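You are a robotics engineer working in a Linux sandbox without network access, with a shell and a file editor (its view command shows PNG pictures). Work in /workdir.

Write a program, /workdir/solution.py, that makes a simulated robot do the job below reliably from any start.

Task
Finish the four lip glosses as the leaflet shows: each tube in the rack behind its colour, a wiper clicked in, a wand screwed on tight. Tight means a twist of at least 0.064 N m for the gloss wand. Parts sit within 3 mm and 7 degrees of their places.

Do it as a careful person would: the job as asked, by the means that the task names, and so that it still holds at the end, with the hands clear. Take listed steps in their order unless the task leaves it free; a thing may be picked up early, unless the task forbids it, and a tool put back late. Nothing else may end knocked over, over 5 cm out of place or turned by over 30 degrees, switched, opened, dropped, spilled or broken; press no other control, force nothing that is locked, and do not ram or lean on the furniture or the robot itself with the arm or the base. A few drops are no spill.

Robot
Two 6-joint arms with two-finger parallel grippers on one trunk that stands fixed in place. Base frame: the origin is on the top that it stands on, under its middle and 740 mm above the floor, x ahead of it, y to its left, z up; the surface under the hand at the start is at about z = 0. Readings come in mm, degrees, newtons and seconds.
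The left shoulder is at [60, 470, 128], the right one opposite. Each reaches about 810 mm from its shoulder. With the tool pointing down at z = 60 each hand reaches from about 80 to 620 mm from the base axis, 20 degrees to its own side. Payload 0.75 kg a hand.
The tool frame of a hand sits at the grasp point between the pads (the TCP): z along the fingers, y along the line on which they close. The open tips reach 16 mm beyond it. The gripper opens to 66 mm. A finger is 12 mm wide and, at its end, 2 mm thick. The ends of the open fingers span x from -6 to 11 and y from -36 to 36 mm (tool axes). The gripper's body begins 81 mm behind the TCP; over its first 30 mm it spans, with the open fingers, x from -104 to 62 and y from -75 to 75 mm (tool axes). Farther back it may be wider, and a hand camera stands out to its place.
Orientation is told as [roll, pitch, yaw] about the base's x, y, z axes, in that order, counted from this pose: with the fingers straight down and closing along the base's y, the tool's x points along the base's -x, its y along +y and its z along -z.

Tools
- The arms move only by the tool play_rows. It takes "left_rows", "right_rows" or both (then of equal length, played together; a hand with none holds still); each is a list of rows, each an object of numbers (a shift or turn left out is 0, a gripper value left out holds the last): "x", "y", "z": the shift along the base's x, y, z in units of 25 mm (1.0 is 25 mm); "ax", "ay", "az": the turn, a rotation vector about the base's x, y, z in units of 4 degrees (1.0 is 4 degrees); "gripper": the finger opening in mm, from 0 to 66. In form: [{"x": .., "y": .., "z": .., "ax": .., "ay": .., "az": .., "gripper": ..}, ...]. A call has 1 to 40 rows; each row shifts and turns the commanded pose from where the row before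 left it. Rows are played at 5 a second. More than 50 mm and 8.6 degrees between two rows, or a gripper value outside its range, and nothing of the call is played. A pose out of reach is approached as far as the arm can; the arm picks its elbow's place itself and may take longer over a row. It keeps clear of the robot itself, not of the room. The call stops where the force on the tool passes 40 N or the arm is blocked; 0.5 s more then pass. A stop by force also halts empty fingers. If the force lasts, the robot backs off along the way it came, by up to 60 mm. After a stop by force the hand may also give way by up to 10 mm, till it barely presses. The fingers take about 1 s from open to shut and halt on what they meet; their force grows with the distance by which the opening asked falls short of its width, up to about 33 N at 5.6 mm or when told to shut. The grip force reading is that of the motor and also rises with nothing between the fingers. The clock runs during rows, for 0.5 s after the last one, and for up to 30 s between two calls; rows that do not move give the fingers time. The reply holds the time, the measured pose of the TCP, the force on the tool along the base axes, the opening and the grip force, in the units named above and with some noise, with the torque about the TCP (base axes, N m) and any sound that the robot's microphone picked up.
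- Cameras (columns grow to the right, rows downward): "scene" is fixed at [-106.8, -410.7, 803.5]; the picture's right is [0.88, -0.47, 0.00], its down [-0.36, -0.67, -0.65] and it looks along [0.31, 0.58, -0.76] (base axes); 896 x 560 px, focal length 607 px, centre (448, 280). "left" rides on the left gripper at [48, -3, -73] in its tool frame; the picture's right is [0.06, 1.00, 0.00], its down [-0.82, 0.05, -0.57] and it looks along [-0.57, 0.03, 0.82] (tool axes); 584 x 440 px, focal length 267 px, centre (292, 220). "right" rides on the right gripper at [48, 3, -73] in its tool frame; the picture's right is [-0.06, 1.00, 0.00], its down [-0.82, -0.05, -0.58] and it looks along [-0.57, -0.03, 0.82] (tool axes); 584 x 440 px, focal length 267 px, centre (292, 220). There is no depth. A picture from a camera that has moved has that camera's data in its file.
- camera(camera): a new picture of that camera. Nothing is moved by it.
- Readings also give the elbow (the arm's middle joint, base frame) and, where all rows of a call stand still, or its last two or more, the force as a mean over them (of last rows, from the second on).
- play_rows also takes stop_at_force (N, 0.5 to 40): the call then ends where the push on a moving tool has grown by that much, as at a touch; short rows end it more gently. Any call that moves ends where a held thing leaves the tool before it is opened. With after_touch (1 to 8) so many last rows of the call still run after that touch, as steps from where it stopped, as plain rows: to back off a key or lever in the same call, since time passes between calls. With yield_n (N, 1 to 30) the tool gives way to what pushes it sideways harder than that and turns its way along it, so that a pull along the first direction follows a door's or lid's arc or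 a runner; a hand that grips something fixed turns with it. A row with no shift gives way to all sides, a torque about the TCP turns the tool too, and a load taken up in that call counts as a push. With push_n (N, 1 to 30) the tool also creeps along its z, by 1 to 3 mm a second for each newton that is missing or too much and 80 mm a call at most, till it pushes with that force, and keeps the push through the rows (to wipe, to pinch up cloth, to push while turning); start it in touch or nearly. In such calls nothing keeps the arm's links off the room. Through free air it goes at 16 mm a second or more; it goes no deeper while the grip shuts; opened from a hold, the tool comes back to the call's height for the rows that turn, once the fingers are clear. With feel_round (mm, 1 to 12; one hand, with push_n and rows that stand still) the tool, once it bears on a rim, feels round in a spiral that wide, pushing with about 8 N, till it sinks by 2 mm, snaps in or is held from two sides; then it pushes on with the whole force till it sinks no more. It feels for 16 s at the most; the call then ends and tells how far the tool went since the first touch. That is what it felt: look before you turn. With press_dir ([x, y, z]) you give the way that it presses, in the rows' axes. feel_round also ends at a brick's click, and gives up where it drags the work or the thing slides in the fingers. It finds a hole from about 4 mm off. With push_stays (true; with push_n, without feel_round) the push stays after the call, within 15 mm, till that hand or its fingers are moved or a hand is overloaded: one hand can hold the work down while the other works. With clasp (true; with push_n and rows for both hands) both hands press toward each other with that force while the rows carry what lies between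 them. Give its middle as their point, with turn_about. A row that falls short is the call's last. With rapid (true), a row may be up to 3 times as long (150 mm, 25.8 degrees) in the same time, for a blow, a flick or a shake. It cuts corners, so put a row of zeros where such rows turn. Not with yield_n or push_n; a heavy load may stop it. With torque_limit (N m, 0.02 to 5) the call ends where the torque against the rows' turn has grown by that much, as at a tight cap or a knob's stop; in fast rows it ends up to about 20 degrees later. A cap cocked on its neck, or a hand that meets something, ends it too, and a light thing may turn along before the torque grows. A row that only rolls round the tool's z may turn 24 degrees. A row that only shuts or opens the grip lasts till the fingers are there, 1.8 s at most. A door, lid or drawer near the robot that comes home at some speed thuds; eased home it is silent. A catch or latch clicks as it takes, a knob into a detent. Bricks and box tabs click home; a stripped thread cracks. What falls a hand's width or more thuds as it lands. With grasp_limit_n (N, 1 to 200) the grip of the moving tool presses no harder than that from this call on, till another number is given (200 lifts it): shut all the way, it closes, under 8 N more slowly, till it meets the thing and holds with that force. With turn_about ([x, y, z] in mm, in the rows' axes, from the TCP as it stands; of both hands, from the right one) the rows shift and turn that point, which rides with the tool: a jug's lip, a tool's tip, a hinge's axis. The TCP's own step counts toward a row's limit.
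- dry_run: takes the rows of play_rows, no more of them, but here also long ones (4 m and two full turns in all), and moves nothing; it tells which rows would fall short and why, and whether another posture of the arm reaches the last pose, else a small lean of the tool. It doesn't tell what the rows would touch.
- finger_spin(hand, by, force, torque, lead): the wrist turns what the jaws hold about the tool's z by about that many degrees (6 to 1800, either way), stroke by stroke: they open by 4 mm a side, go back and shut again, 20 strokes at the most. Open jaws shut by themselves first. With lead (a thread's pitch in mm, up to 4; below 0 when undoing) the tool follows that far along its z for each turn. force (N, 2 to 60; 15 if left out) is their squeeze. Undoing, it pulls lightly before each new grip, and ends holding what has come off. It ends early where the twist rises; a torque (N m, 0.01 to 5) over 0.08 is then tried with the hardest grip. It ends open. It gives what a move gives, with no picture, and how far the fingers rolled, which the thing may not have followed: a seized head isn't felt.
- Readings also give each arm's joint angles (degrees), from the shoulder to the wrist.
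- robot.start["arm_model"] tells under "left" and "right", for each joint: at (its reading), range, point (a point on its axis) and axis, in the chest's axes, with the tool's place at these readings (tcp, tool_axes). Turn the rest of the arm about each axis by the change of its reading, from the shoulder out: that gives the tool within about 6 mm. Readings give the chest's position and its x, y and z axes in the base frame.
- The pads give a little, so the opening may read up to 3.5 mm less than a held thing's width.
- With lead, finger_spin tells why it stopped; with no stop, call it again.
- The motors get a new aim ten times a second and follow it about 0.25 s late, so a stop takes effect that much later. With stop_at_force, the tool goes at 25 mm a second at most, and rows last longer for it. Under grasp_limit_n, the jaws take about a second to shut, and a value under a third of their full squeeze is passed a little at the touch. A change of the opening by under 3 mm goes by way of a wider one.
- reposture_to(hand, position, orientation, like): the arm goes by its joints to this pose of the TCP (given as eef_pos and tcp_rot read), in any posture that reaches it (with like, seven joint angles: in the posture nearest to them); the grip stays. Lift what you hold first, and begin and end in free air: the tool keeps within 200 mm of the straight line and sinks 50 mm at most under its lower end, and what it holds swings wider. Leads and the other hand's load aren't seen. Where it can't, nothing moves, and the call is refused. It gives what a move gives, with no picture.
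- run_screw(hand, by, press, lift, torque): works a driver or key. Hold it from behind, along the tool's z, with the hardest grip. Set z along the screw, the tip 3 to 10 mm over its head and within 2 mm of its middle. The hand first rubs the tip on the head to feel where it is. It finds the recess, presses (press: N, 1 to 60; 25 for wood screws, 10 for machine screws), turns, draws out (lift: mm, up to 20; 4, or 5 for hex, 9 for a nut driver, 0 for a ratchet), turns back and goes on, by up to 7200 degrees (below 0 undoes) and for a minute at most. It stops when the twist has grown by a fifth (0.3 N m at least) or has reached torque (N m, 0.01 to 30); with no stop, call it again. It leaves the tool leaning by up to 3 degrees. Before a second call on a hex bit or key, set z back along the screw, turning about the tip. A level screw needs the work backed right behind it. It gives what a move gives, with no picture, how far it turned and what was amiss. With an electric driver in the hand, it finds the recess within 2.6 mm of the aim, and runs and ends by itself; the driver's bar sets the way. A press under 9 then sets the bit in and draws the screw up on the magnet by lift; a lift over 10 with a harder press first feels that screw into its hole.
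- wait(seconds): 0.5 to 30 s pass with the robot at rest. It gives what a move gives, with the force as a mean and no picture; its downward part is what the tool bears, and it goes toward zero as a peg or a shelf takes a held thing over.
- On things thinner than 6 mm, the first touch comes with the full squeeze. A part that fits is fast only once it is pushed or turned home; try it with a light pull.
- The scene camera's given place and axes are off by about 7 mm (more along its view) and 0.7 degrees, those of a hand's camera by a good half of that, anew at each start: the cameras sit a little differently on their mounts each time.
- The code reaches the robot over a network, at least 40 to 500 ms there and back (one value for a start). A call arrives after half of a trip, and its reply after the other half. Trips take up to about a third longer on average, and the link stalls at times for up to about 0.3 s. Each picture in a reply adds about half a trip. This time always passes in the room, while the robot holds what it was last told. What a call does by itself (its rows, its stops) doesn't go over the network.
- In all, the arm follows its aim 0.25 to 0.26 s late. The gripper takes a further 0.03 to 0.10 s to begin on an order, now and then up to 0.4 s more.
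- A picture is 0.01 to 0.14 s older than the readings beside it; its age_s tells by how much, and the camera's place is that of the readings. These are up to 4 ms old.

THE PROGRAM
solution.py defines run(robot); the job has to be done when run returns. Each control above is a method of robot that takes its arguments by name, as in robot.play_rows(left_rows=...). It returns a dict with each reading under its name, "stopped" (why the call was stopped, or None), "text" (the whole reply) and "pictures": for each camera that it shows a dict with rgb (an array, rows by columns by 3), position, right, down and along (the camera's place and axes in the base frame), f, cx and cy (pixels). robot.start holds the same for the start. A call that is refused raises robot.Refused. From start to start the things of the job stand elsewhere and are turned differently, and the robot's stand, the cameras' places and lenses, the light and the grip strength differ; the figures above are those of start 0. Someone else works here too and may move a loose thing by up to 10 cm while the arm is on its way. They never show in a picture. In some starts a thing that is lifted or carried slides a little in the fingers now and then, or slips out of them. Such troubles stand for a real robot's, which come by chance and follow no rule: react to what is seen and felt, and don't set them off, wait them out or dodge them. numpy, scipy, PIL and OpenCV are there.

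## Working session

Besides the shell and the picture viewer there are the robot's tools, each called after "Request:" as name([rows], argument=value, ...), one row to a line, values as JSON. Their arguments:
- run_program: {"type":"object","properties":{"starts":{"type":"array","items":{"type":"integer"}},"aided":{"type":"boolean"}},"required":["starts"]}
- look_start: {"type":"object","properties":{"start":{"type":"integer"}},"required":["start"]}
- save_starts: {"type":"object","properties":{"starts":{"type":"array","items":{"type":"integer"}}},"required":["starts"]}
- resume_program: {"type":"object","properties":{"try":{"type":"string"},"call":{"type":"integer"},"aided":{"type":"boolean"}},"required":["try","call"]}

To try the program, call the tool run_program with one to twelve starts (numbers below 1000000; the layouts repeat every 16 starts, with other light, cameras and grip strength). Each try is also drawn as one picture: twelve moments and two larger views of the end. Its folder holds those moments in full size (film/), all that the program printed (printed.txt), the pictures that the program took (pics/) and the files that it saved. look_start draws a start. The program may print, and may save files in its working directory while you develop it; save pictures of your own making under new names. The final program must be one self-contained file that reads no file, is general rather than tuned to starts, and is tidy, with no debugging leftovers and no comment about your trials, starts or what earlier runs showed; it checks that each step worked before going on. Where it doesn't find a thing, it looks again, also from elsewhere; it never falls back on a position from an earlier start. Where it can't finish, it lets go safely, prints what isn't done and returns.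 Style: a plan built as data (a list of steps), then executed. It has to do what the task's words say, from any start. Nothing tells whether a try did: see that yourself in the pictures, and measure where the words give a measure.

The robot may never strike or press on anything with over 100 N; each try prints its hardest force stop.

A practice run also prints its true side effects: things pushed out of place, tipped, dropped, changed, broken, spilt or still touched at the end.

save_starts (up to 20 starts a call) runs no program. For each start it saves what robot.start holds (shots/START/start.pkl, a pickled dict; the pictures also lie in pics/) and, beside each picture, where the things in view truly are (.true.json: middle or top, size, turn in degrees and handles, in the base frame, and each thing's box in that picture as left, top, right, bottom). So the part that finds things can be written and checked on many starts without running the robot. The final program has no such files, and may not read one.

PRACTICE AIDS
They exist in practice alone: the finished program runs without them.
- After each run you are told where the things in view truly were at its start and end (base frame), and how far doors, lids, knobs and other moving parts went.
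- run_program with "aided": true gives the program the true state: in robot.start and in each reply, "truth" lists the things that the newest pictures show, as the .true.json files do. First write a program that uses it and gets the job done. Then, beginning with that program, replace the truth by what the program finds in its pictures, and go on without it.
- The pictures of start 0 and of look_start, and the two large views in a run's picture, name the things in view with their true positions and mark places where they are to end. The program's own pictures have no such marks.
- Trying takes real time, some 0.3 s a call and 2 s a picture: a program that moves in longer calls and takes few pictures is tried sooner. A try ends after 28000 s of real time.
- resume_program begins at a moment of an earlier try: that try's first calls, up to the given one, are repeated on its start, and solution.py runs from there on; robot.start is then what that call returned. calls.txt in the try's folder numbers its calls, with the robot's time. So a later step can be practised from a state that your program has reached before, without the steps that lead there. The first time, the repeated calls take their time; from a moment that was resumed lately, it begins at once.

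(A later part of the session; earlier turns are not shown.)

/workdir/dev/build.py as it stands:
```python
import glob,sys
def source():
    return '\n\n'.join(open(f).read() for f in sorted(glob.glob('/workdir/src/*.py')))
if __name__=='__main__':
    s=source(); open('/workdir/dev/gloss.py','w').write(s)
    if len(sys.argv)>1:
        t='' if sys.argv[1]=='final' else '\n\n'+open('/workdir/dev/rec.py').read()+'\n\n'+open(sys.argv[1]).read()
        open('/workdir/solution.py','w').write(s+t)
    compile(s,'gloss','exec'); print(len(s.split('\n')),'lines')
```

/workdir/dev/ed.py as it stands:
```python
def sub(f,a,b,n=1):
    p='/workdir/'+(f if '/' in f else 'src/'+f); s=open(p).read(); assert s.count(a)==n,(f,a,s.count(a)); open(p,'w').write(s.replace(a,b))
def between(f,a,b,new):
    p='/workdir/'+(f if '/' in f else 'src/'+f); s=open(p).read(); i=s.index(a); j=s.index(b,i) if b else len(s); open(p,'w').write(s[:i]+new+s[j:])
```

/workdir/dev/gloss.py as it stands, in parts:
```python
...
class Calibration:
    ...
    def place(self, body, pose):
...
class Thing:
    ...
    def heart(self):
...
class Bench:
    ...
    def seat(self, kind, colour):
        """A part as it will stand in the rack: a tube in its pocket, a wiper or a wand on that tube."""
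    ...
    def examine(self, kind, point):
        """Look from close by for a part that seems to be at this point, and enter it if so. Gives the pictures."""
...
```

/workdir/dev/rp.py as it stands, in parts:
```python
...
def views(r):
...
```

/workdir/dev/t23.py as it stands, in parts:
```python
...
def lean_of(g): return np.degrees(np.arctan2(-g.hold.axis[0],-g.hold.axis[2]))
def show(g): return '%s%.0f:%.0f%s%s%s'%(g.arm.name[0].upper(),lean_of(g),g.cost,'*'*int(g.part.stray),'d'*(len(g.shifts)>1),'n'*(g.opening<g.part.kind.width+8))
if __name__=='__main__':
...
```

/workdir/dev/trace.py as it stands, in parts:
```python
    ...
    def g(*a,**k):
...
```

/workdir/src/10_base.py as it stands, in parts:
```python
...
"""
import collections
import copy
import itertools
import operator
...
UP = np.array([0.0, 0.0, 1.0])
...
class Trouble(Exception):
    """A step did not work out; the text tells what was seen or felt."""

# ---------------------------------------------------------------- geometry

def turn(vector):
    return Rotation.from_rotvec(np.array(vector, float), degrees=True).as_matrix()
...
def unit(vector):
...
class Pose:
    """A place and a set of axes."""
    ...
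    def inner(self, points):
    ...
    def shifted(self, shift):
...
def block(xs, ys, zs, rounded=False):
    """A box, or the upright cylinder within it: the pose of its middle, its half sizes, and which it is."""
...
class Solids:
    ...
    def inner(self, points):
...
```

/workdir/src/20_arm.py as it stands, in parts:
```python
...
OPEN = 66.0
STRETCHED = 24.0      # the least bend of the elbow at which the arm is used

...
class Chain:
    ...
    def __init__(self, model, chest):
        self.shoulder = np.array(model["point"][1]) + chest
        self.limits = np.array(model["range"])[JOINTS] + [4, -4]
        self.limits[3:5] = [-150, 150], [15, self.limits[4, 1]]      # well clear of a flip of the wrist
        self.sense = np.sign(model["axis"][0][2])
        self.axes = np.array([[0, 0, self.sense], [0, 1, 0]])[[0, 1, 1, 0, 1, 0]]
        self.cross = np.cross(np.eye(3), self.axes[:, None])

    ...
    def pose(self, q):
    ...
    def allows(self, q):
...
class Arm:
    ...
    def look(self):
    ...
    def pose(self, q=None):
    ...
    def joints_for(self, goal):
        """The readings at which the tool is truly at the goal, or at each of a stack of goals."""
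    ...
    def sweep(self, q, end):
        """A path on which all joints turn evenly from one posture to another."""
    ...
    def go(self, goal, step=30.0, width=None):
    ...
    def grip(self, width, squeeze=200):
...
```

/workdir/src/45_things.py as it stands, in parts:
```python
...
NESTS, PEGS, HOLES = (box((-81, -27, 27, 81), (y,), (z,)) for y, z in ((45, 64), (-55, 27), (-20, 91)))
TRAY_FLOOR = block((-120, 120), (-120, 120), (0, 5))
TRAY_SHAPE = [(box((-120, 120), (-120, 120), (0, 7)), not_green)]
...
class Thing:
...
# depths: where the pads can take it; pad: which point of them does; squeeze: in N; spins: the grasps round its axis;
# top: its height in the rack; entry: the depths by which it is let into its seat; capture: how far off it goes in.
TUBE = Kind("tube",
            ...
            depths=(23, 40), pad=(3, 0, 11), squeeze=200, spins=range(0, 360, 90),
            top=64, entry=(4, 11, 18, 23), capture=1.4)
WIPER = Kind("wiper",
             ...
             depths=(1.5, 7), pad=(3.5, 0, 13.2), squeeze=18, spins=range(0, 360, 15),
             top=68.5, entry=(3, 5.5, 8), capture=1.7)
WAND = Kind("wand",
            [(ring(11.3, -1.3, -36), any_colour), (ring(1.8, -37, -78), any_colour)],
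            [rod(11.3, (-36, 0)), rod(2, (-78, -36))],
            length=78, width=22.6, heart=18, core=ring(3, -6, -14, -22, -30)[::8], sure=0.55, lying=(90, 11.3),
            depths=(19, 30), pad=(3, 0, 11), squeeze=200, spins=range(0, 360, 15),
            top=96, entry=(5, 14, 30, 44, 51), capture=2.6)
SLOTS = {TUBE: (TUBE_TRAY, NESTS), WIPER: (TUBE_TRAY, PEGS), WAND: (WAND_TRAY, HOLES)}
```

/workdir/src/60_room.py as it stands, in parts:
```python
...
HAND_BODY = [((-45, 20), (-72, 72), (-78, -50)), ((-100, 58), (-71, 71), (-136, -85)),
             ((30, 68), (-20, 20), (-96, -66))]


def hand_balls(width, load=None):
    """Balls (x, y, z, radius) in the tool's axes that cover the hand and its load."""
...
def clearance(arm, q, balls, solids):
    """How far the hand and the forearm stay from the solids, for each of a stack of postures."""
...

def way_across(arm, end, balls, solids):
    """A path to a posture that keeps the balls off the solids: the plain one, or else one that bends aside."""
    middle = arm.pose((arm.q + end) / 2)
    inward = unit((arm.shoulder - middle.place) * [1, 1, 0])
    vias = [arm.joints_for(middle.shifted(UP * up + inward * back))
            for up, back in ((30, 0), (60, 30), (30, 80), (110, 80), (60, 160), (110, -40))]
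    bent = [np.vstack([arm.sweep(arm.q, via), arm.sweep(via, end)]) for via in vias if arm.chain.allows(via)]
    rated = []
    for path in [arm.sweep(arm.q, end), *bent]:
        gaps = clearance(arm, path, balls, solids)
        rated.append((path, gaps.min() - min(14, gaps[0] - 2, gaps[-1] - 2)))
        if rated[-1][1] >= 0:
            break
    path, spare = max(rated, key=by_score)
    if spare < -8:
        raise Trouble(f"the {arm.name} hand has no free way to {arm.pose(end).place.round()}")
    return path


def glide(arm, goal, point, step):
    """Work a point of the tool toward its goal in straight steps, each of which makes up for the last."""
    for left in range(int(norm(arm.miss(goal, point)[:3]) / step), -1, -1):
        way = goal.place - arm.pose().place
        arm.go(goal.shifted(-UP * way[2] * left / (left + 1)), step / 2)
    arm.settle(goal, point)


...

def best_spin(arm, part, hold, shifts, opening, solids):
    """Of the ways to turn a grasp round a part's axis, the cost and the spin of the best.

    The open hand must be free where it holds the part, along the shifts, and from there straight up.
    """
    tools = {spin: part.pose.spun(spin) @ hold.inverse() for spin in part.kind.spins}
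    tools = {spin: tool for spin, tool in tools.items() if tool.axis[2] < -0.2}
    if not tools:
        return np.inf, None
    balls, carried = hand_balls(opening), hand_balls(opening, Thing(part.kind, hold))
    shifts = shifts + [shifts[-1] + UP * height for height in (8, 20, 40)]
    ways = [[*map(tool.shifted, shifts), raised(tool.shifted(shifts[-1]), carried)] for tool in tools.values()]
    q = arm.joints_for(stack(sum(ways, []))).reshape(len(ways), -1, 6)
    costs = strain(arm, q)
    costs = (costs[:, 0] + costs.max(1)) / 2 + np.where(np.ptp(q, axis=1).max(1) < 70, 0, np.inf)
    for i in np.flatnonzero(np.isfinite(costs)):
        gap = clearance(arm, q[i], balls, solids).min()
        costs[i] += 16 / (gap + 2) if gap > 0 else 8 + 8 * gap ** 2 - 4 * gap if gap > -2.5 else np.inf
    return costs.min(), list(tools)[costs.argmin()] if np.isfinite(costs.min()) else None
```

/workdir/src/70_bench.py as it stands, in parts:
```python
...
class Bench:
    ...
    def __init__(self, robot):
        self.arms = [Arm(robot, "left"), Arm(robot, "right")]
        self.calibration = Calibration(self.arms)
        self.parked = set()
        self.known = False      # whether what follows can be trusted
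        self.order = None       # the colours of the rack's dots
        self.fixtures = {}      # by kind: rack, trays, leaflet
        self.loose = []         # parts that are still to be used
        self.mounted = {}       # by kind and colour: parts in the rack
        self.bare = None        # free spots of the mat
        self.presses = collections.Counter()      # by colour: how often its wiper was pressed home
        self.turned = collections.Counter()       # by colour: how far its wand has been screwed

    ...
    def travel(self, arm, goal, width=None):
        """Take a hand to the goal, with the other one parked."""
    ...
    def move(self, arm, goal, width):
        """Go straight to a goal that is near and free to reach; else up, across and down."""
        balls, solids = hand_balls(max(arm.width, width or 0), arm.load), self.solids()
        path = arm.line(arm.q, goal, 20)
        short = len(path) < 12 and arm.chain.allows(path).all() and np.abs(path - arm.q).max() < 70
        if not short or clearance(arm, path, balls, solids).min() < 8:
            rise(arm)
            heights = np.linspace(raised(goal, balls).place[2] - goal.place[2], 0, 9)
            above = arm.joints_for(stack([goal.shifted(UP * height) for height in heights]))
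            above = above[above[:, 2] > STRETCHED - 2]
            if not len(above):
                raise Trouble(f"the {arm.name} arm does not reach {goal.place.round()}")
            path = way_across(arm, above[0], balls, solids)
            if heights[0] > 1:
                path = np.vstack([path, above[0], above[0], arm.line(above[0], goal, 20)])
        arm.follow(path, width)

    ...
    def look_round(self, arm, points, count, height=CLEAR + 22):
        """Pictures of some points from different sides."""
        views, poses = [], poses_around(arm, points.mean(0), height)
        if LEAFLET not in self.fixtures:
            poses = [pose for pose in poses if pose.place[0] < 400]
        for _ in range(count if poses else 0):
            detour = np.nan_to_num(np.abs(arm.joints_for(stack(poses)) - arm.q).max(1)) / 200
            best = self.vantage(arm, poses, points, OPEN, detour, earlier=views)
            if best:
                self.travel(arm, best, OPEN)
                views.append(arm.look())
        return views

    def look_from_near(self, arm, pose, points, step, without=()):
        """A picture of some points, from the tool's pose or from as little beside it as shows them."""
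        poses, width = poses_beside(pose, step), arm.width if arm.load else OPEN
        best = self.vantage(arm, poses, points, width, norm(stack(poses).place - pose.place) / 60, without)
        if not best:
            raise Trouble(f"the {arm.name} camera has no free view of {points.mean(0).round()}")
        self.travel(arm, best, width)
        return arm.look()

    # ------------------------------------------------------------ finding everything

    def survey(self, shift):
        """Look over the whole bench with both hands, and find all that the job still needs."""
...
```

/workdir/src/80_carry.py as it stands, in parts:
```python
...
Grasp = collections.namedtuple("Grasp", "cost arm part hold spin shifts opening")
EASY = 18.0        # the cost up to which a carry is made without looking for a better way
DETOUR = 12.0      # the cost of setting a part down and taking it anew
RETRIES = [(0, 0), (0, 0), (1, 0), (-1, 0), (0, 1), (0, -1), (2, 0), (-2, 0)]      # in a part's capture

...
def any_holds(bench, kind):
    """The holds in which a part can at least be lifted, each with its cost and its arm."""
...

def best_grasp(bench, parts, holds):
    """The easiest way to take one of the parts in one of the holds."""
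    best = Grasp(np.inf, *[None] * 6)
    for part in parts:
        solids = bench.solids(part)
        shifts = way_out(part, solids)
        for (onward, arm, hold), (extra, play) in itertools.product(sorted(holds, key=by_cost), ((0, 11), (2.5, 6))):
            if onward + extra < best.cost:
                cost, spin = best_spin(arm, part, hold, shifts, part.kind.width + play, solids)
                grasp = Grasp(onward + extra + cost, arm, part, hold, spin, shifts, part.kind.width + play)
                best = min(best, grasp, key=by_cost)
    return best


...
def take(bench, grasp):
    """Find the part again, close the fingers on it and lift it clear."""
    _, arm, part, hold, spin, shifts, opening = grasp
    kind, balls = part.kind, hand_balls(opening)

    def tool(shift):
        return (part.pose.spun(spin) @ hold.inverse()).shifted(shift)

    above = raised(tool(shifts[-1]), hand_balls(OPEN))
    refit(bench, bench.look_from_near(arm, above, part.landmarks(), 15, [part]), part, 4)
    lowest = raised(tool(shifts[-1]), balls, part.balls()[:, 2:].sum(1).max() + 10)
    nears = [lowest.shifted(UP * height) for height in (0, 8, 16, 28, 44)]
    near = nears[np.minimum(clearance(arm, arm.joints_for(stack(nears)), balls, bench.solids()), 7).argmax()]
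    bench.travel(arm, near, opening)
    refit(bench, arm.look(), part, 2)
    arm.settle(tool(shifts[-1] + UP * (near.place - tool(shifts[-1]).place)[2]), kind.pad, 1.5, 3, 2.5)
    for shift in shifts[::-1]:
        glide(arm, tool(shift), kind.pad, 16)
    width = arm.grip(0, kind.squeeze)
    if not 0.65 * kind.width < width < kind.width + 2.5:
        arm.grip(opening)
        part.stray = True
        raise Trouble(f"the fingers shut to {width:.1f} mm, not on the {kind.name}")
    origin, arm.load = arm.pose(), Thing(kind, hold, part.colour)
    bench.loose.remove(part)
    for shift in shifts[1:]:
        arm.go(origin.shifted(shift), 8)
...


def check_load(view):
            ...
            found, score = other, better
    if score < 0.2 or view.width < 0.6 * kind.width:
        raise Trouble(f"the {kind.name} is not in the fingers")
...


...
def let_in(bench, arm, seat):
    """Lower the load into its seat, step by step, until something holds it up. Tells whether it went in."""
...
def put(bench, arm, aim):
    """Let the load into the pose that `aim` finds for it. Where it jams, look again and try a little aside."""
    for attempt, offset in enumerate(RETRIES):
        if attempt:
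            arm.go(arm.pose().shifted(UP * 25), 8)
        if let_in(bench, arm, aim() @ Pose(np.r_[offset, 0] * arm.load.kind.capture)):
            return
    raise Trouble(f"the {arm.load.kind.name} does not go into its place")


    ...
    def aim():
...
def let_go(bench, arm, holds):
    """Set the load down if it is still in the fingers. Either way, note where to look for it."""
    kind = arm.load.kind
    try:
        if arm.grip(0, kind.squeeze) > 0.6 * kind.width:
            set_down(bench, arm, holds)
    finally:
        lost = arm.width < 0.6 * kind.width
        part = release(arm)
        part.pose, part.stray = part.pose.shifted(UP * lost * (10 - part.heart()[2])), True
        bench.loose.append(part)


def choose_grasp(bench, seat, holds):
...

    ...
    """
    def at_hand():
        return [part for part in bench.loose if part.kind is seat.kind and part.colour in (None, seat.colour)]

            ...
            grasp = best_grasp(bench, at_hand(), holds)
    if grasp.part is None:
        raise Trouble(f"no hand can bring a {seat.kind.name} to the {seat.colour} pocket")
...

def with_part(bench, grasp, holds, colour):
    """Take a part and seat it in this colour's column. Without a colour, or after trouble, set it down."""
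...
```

```bash
cd /workdir/dev; export OMP_NUM_THREADS=1; kill -- -$(cat /tmp/bash_jobs.1000/8c7b6f661bc9/pid) 2>/dev/null; python -c "
import pickle;s=pickle.load(open('/workdir/shots/0/start.pkl','rb'));print(s['arm_model']['left']['range'])"
python - <<'EOF'
from ed import *
# things
sub('45_things.py','TRAY_FLOOR = block((-120, 120), (-120, 120), (0, 5))','TRAY_FLOOR = block((-120, 120), (-120, 120), (-30, 5))')
sub('45_things.py','''# top: its height in the rack; entry: the depths by which it is let into its seat; capture: how far off it goes in.''',
'''# top: its height in the rack; entry: the depths by which it is let into its seat; capture: how far off it goes in;
# beyond: by how much its seat looks farther from the camera than it is.''')
sub('45_things.py','entry=(4, 11, 18, 23), capture=1.4)','entry=(4, 11, 18, 23), capture=1.4, beyond=0.6)')
sub('45_things.py','entry=(3, 5.5, 8), capture=1.7)','entry=(3, 5.5, 8), capture=1.5, beyond=-0.6)')
sub('45_things.py','entry=(5, 14, 30, 44, 51), capture=2.6)','entry=(5, 14, 30, 44, 51), capture=2.2, beyond=0.3)')
sub('45_things.py','depths=(19, 30), pad','depths=(19, 30, 48), pad')
sub('45_things.py','''SLOTS = {''','''STEM = 3.6
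SLOTS = {''')
# room
between('60_room.py','def way_across','def glide','''def way_across(arm, end, balls, solids):
    """A path to a posture that keeps the balls off the solids: the plain one, or else one that bends aside."""
    middle = (arm.q + end) / 2
    inward, outward = (unit(way * [1, 1, 0]) for way in (arm.shoulder - arm.pose(middle).place, arm.pose(end).place))
    shifts = [UP * up + inward * back + outward * out for up, back, out in SWERVES]
    routes = [[arm.joints_for(arm.pose(q).shifted(shift)) for q in postures]
              for postures in ([middle], [arm.q, end]) for shift in shifts]
    rated = []
    for vias in [[]] + [vias for vias in routes if arm.chain.allows(np.array(vias)).all()]:
        path = np.vstack([arm.sweep(a, b) for a, b in zip([arm.q, *vias], [*vias, end])])
        gaps = clearance(arm, path, balls, solids)
        rated.append((path, gaps.min() - min(14, gaps[0] - 2, gaps[-1] - 2)))
        if rated[-1][1] >= 0:
            break
    path, spare = max(rated, key=by_score)
    if spare < -8:
        raise Trouble(f"the {arm.name} hand has no free way to {arm.pose(end).place.round()}")
    return path


''')
sub('60_room.py','''             ((30, 68), (-20, 20), (-96, -66))]
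''','''             ((30, 68), (-20, 20), (-96, -66))]
SWERVES = [(30, 0, 0), (60, 30, 0), (20, 0, 50), (30, 80, 0), (40, 50, 90), (110, 80, 0), (60, 160, 0),
           (110, -40, 0), (90, 120, 120)]      # upward, toward the shoulder, away from the trunk
''')
sub('60_room.py','''def best_spin(''','''def girth(kind, hold):
    """How thick a part is between the pads: a wand that lies awkwardly is taken by its stem."""
    return STEM if kind is WAND and hold.inner(kind.pad)[2] < -42 else kind.width


def spans(width, load):
    """Whether fingers that are shut to this width can have the load between them."""
    return girth(load.kind, load.pose) - 6 < width < load.kind.width + 2.5


def best_spin(''')
sub('60_room.py','''    for i in np.flatnonzero(np.isfinite(costs)):
        gap = clearance(arm, q[i], balls, solids).min()
        costs[i] += 16 / (gap + 2) if gap > 0 else 8 + 8 * gap ** 2 - 4 * gap if gap > -2.5 else np.inf
''','''    for i in np.flatnonzero(np.isfinite(costs)):
        gap = clearance(arm, q[i], balls, solids).min()
        costs[i] += 18 / (gap + 1.5) if gap > 0 else 12 + 8 * gap ** 2 - 8 * gap if gap > -2.5 else np.inf
        costs[i] += bool(arm.load) * abs(q[i, 0, 5] - arm.q[5]) / 300      # no swinging round for a small gain
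''')
sub('20_arm.py','''        self.limits[3:5] = [-150, 150], [15, self.limits[4, 1]]      # well clear of a flip of the wrist
''','''        self.limits[3:5] = [-150, 150], [15, self.limits[4, 1]]      # well clear of a flip of the wrist
        self.limits[2, 1] = min(self.limits[2, 1], FOLDED)
''')
sub('20_arm.py','''STRETCHED = 24.0      # the least bend of the elbow at which the arm is used''','''STRETCHED, FOLDED = 24.0, 158.0      # the least and the most bend of the elbow at which the arm is used''')
# bench
sub('70_bench.py','''            if best:
                self.travel(arm, best, OPEN)
                views.append(arm.look())
        return views
''','''            if not best:
                break
            poses.remove(best)
            with contextlib.suppress(NoWay):
                self.travel(arm, best, OPEN)
                views.append(arm.look())
        return views
''')
sub('70_bench.py','''        for _ in range(count if poses else 0):
''','''        while poses and len(views) < count:
''')
sub('70_bench.py','''raise Trouble(f"the {arm.name} arm does not reach {goal''','''raise NoWay(f"the {arm.name} arm does not reach {goal''')
sub('60_room.py','''raise Trouble(f"the {arm.name} hand has no free way''','''raise NoWay(f"the {arm.name} hand has no free way''')
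sub('10_base.py','import collections\n','import collections\nimport contextlib\n')
sub('10_base.py','''

# ---------------------------------------------------------------- geometry''','''

class NoWay(Trouble):
    """A hand cannot get to a pose, and has not set out."""


# ---------------------------------------------------------------- geometry''')
sub('70_bench.py','''        self.presses = ''','''        self.fumbles = collections.Counter()      # by arm and hold: how often that grasp has failed
        self.presses = ''')
# carry
sub('80_carry.py','''RETRIES = [(0, 0), (0, 0), (1, 0), (-1, 0), (0, 1), (0, -1), (2, 0), (-2, 0)]      # in a part's capture''',
'''RETRIES = [(0, 0), (0, 0), (-1, 0), (1, 0), (-0.5, 0.9), (-0.5, -0.9), (0.5, 0.9), (0.5, -0.9), (-2, 0), (2, 0),
           (-1.5, 1), (-1.5, -1), (0, 1.8), (0, -1.8)]      # in a part's capture''')
sub('80_carry.py','''            if onward + extra < best.cost:
                cost, spin = best_spin(arm, part, hold, shifts, part.kind.width + play, solids)
                grasp = Grasp(onward + extra + cost, arm, part, hold, spin, shifts, part.kind.width + play)
                best = min(best, grasp, key=by_cost)
''','''            least, opening = onward + extra + 4 * bench.fumbles[manner(arm, hold)], girth(part.kind, hold) + play
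            if least < best.cost:
                cost, spin = best_spin(arm, part, hold, shifts, opening, solids)
                best = min(best, Grasp(least + cost, arm, part, hold, spin, shifts, opening), key=by_cost)
''')
sub('80_carry.py','''def best_grasp(''','''def manner(arm, hold):
    return arm, *hold.place.round(1)


def best_grasp(''')
between('80_carry.py','    for shift in shifts[::-1]:\n        glide','    bench.loose.remove(part)\n    for shift in shifts[1:]','''    bench.fumbles[manner(arm, hold)] += 1
    part.stray = True
    for shift in shifts[::-1]:
        glide(arm, tool(shift), kind.pad, 16)
    width, load = arm.grip(0, kind.squeeze), Thing(kind, hold, part.colour)
    if not spans(width, load):
        arm.grip(opening)
        raise Trouble(f"the fingers shut to {width:.1f} mm, not on the {kind.name}")
    bench.fumbles[manner(arm, hold)] -= 1
    origin, arm.load = arm.pose(), load
''')
sub('80_carry.py','if score < 0.2 or view.width < 0.6 * kind.width:','if score < 0.2 or not spans(view.width, load):')
sub('80_carry.py','''        if arm.grip(0, kind.squeeze) > 0.6 * kind.width:
''','''        if spans(arm.grip(0, kind.squeeze), arm.load):
''')
sub('80_carry.py','lost = arm.width < 0.6 * kind.width','lost = not spans(arm.width, arm.load)')
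sub('80_carry.py','''    for attempt, offset in enumerate(RETRIES):
        if attempt:
            arm.go(arm.pose().shifted(UP * 25), 8)
        if let_in(bench, arm, aim() @ Pose(np.r_[offset, 0] * arm.load.kind.capture)):
            return
    raise Trouble(f"the {arm.load.kind.name} does not go into its place")
''','''    kind = arm.load.kind
    for attempt, (ahead, aside) in enumerate(RETRIES):
        if attempt:
            arm.go(arm.pose().shifted(UP * 25), 8)
        if let_in(bench, arm, aim() @ Pose([ahead * kind.capture - kind.beyond, aside * kind.capture, 0])):
            return
    raise Trouble(f"the {kind.name} does not go into its place")
''')
EOF
python build.py; timeout 500 python t23.py 1 > /tmp/a.txt & timeout 500 python t23.py 7 0 9 > /tmp/b.txt; wait; cat /tmp/a.txt /tmp/b.txt
```

```text
[[-175.0, 175.0], [-104.0, 70.0], [0.0, 0.0], [2.0, 178.0], [-175.0, 175.0], [-105.0, 126.0], [-175.0, 175.0]]
1921 lines
1 1 L-0:3 L-0:3 L-0:3 L-0:3 | L-0:4* L-0:3 L-0:4 (shunt L-80:5* to ([185.0, 163.0, 8.0], [0.8, 0.5, 0.2]) 15) L40:11* | R-0:3 R10:4 R10:6 (shunt R-65:14*n to ([440.0, -354.0, 11.0], [0.5, -0.9, 0.0]) 16) R50:12* | l70 l280 l280 l280 139s
7 1 L-0:3 L-0:3 L-0:5 L20:7 | L50:14* L-0:3 L-0:4 L20:6 | R50:12*d R10:4 R-0:3 R-0:2 | l280 l280 r280 r280 23s
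0 1 L-0:3 L-0:3 L-0:3 L-0:3 | L-0:3 L-0:3 L-0:4 L-0:4 | L10:5* R50:12*d L30:8 R30:7 | l280 l280 l280 l280 15s
9 1 L-0:3 L-0:5 L10:7 L30:9 | L-0:6* L-0:4 L10:6 L20:7 | R20:5 R-0:4 R-0:3 R-0:2 | l280 r280 r280 r280 16s
```

```bash
cd /workdir/dev; export OMP_NUM_THREADS=1; python - <<'EOF'
from ed import *
between('80_carry.py','    def at_hand():','    if grasp.part is None:','''    def at_hand(strays_only):
        parts = [part for part in bench.loose if part.kind is seat.kind and part.colour in (None, seat.colour)]
        if not parts:
            raise Trouble(f"no {seat.kind.name} for the {seat.colour} gloss is in the pictures")
        return [part for part in parts if part.stray or not strays_only]

    for strays_only, bearable in ((True, EASY), (False, np.inf)):
        grasp = best_grasp(bench, at_hand(strays_only), holds)
        if grasp.cost > EASY:
            aside = best_grasp(bench, at_hand(strays_only), any_holds(bench, seat.kind))
            if aside.cost < min(bearable, grasp.cost - DETOUR - min(holds, key=by_cost)[0]):
                with_part(bench, aside, holds, None)
                bench.examine(seat.kind, bench.loose.pop().heart())
                grasp = best_grasp(bench, at_hand(strays_only), holds)
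        if grasp.cost <= EASY:
            break
''')
sub('dev/t23.py',"'n'*(g.opening<g.part.kind.width+8))","'n'*(g.opening<girth(g.part.kind,g.hold)+8)+'S'*(girth(g.part.kind,g.hold)<5))")
EOF
python build.py; timeout 570 python t23.py 1 4 5 > /tmp/a.txt & timeout 570 python t23.py 11 3 13 > /tmp/b.txt; wait; cat /tmp/a.txt /tmp/b.txt
```

```text
1923 lines
1 1 L-0:3 L-0:3 L-0:3 L-0:3 | L-0:4* (shunt L-80:5* to ([185.0, 163.0, 8.0], [0.8, 0.5, 0.2]) 15) L40:12* L-0:3 L-0:4 | (shunt R90:8*S to ([440.0, -354.0, 11.0], [0.5, -0.9, 0.0]) 14) R50:11* R10:4 R20:6 R20:8 | l70 l280 l280 l280 173s
4 1 L-0:4 L-0:3 L-0:3 L-0:3 | L-0:4 L-0:3 L-0:3 L-0:3 | (shunt R80:5*d to ([221.0, 40.0, 11.0], [-1.0, 0.0, 0.0]) 16) L50:11* L40:9 R40:9 R40:9 | l280 l280 l280 l280 55s
5 1 L-0:3 L-0:3 L-0:4 L10:6 | L-0:3 L-0:3 L-0:3 L10:5 | (shunt R90:3*d to ([101.0, -160.0, 11.0], [-1.0, 0.0, 0.0]) 14) R50:11* R-0:3 R-0:3 R-0:3 | l180 l280 r280 r280 54s
5 -1 L-0:3 L-0:3 L-0:4 L10:6 | L-0:3 L-0:3 L-0:3 L10:5 | (shunt R-90:4* to ([101.0, -160.0, 11.0], [-1.0, 0.0, 0.0]) 14) R50:11* R-0:3 R-0:3 R-0:3 | l180 l280 r280 r280 67s
11 1 L10:6 L-0:4 L-0:3 L-0:3 | L-0:7* L-0:3 L-0:3 L-0:3 | (shunt R-90:9* to ([334.0, -460.0, 11.0], [0.9, -0.5, 0.0]) 14) R50:10* R-0:3 R10:4 R20:6 | r280 r280 l280 l280 104s
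3 1 L10:5 L-0:4 L-0:3 L-0:3 | L10:5 L-0:4 L-0:3 FAIL no wiper for | (shunt R-90:6*S to ([61.0, -200.0, 11.0], [-1.0, 0.0, 0.0]) 14) R50:11* R-0:3 R10:5 R20:8 | r280 r280 l280 l280 71s
3 -1 L10:5 L-0:4 L-0:3 L-0:3 | L10:5 L-0:4 L-0:3 FAIL no wiper for | R-0:2 R-0:3 (shunt R90:6* to ([120.0, -46.0, 11.0], [0.5, 0.9, 0.0]) 14) L50:11* R20:8 | r280 r280 l280 l280 78s
13 1 L10:6 L-0:4 L-0:3 L-0:3 | L10:5 L-0:4 L-0:3 L-0:3 | (shunt R-120:5* to ([66.0, -140.0, 11.0], [-0.9, -0.5, 0.0]) 15) R50:12* R10:5 R10:6 R20:7 | r280 l280 l280 l280 48s
13 -1 L10:6 L-0:4 L-0:3 L-0:3 | L10:5 L-0:4 L-0:3 L-0:3 | R50:11* R10:5 R10:6 R20:7 | r280 l280 l280 l280 18s
```

```bash
cd /workdir/dev; python build.py trace.py
```

```text
1923 lines
```

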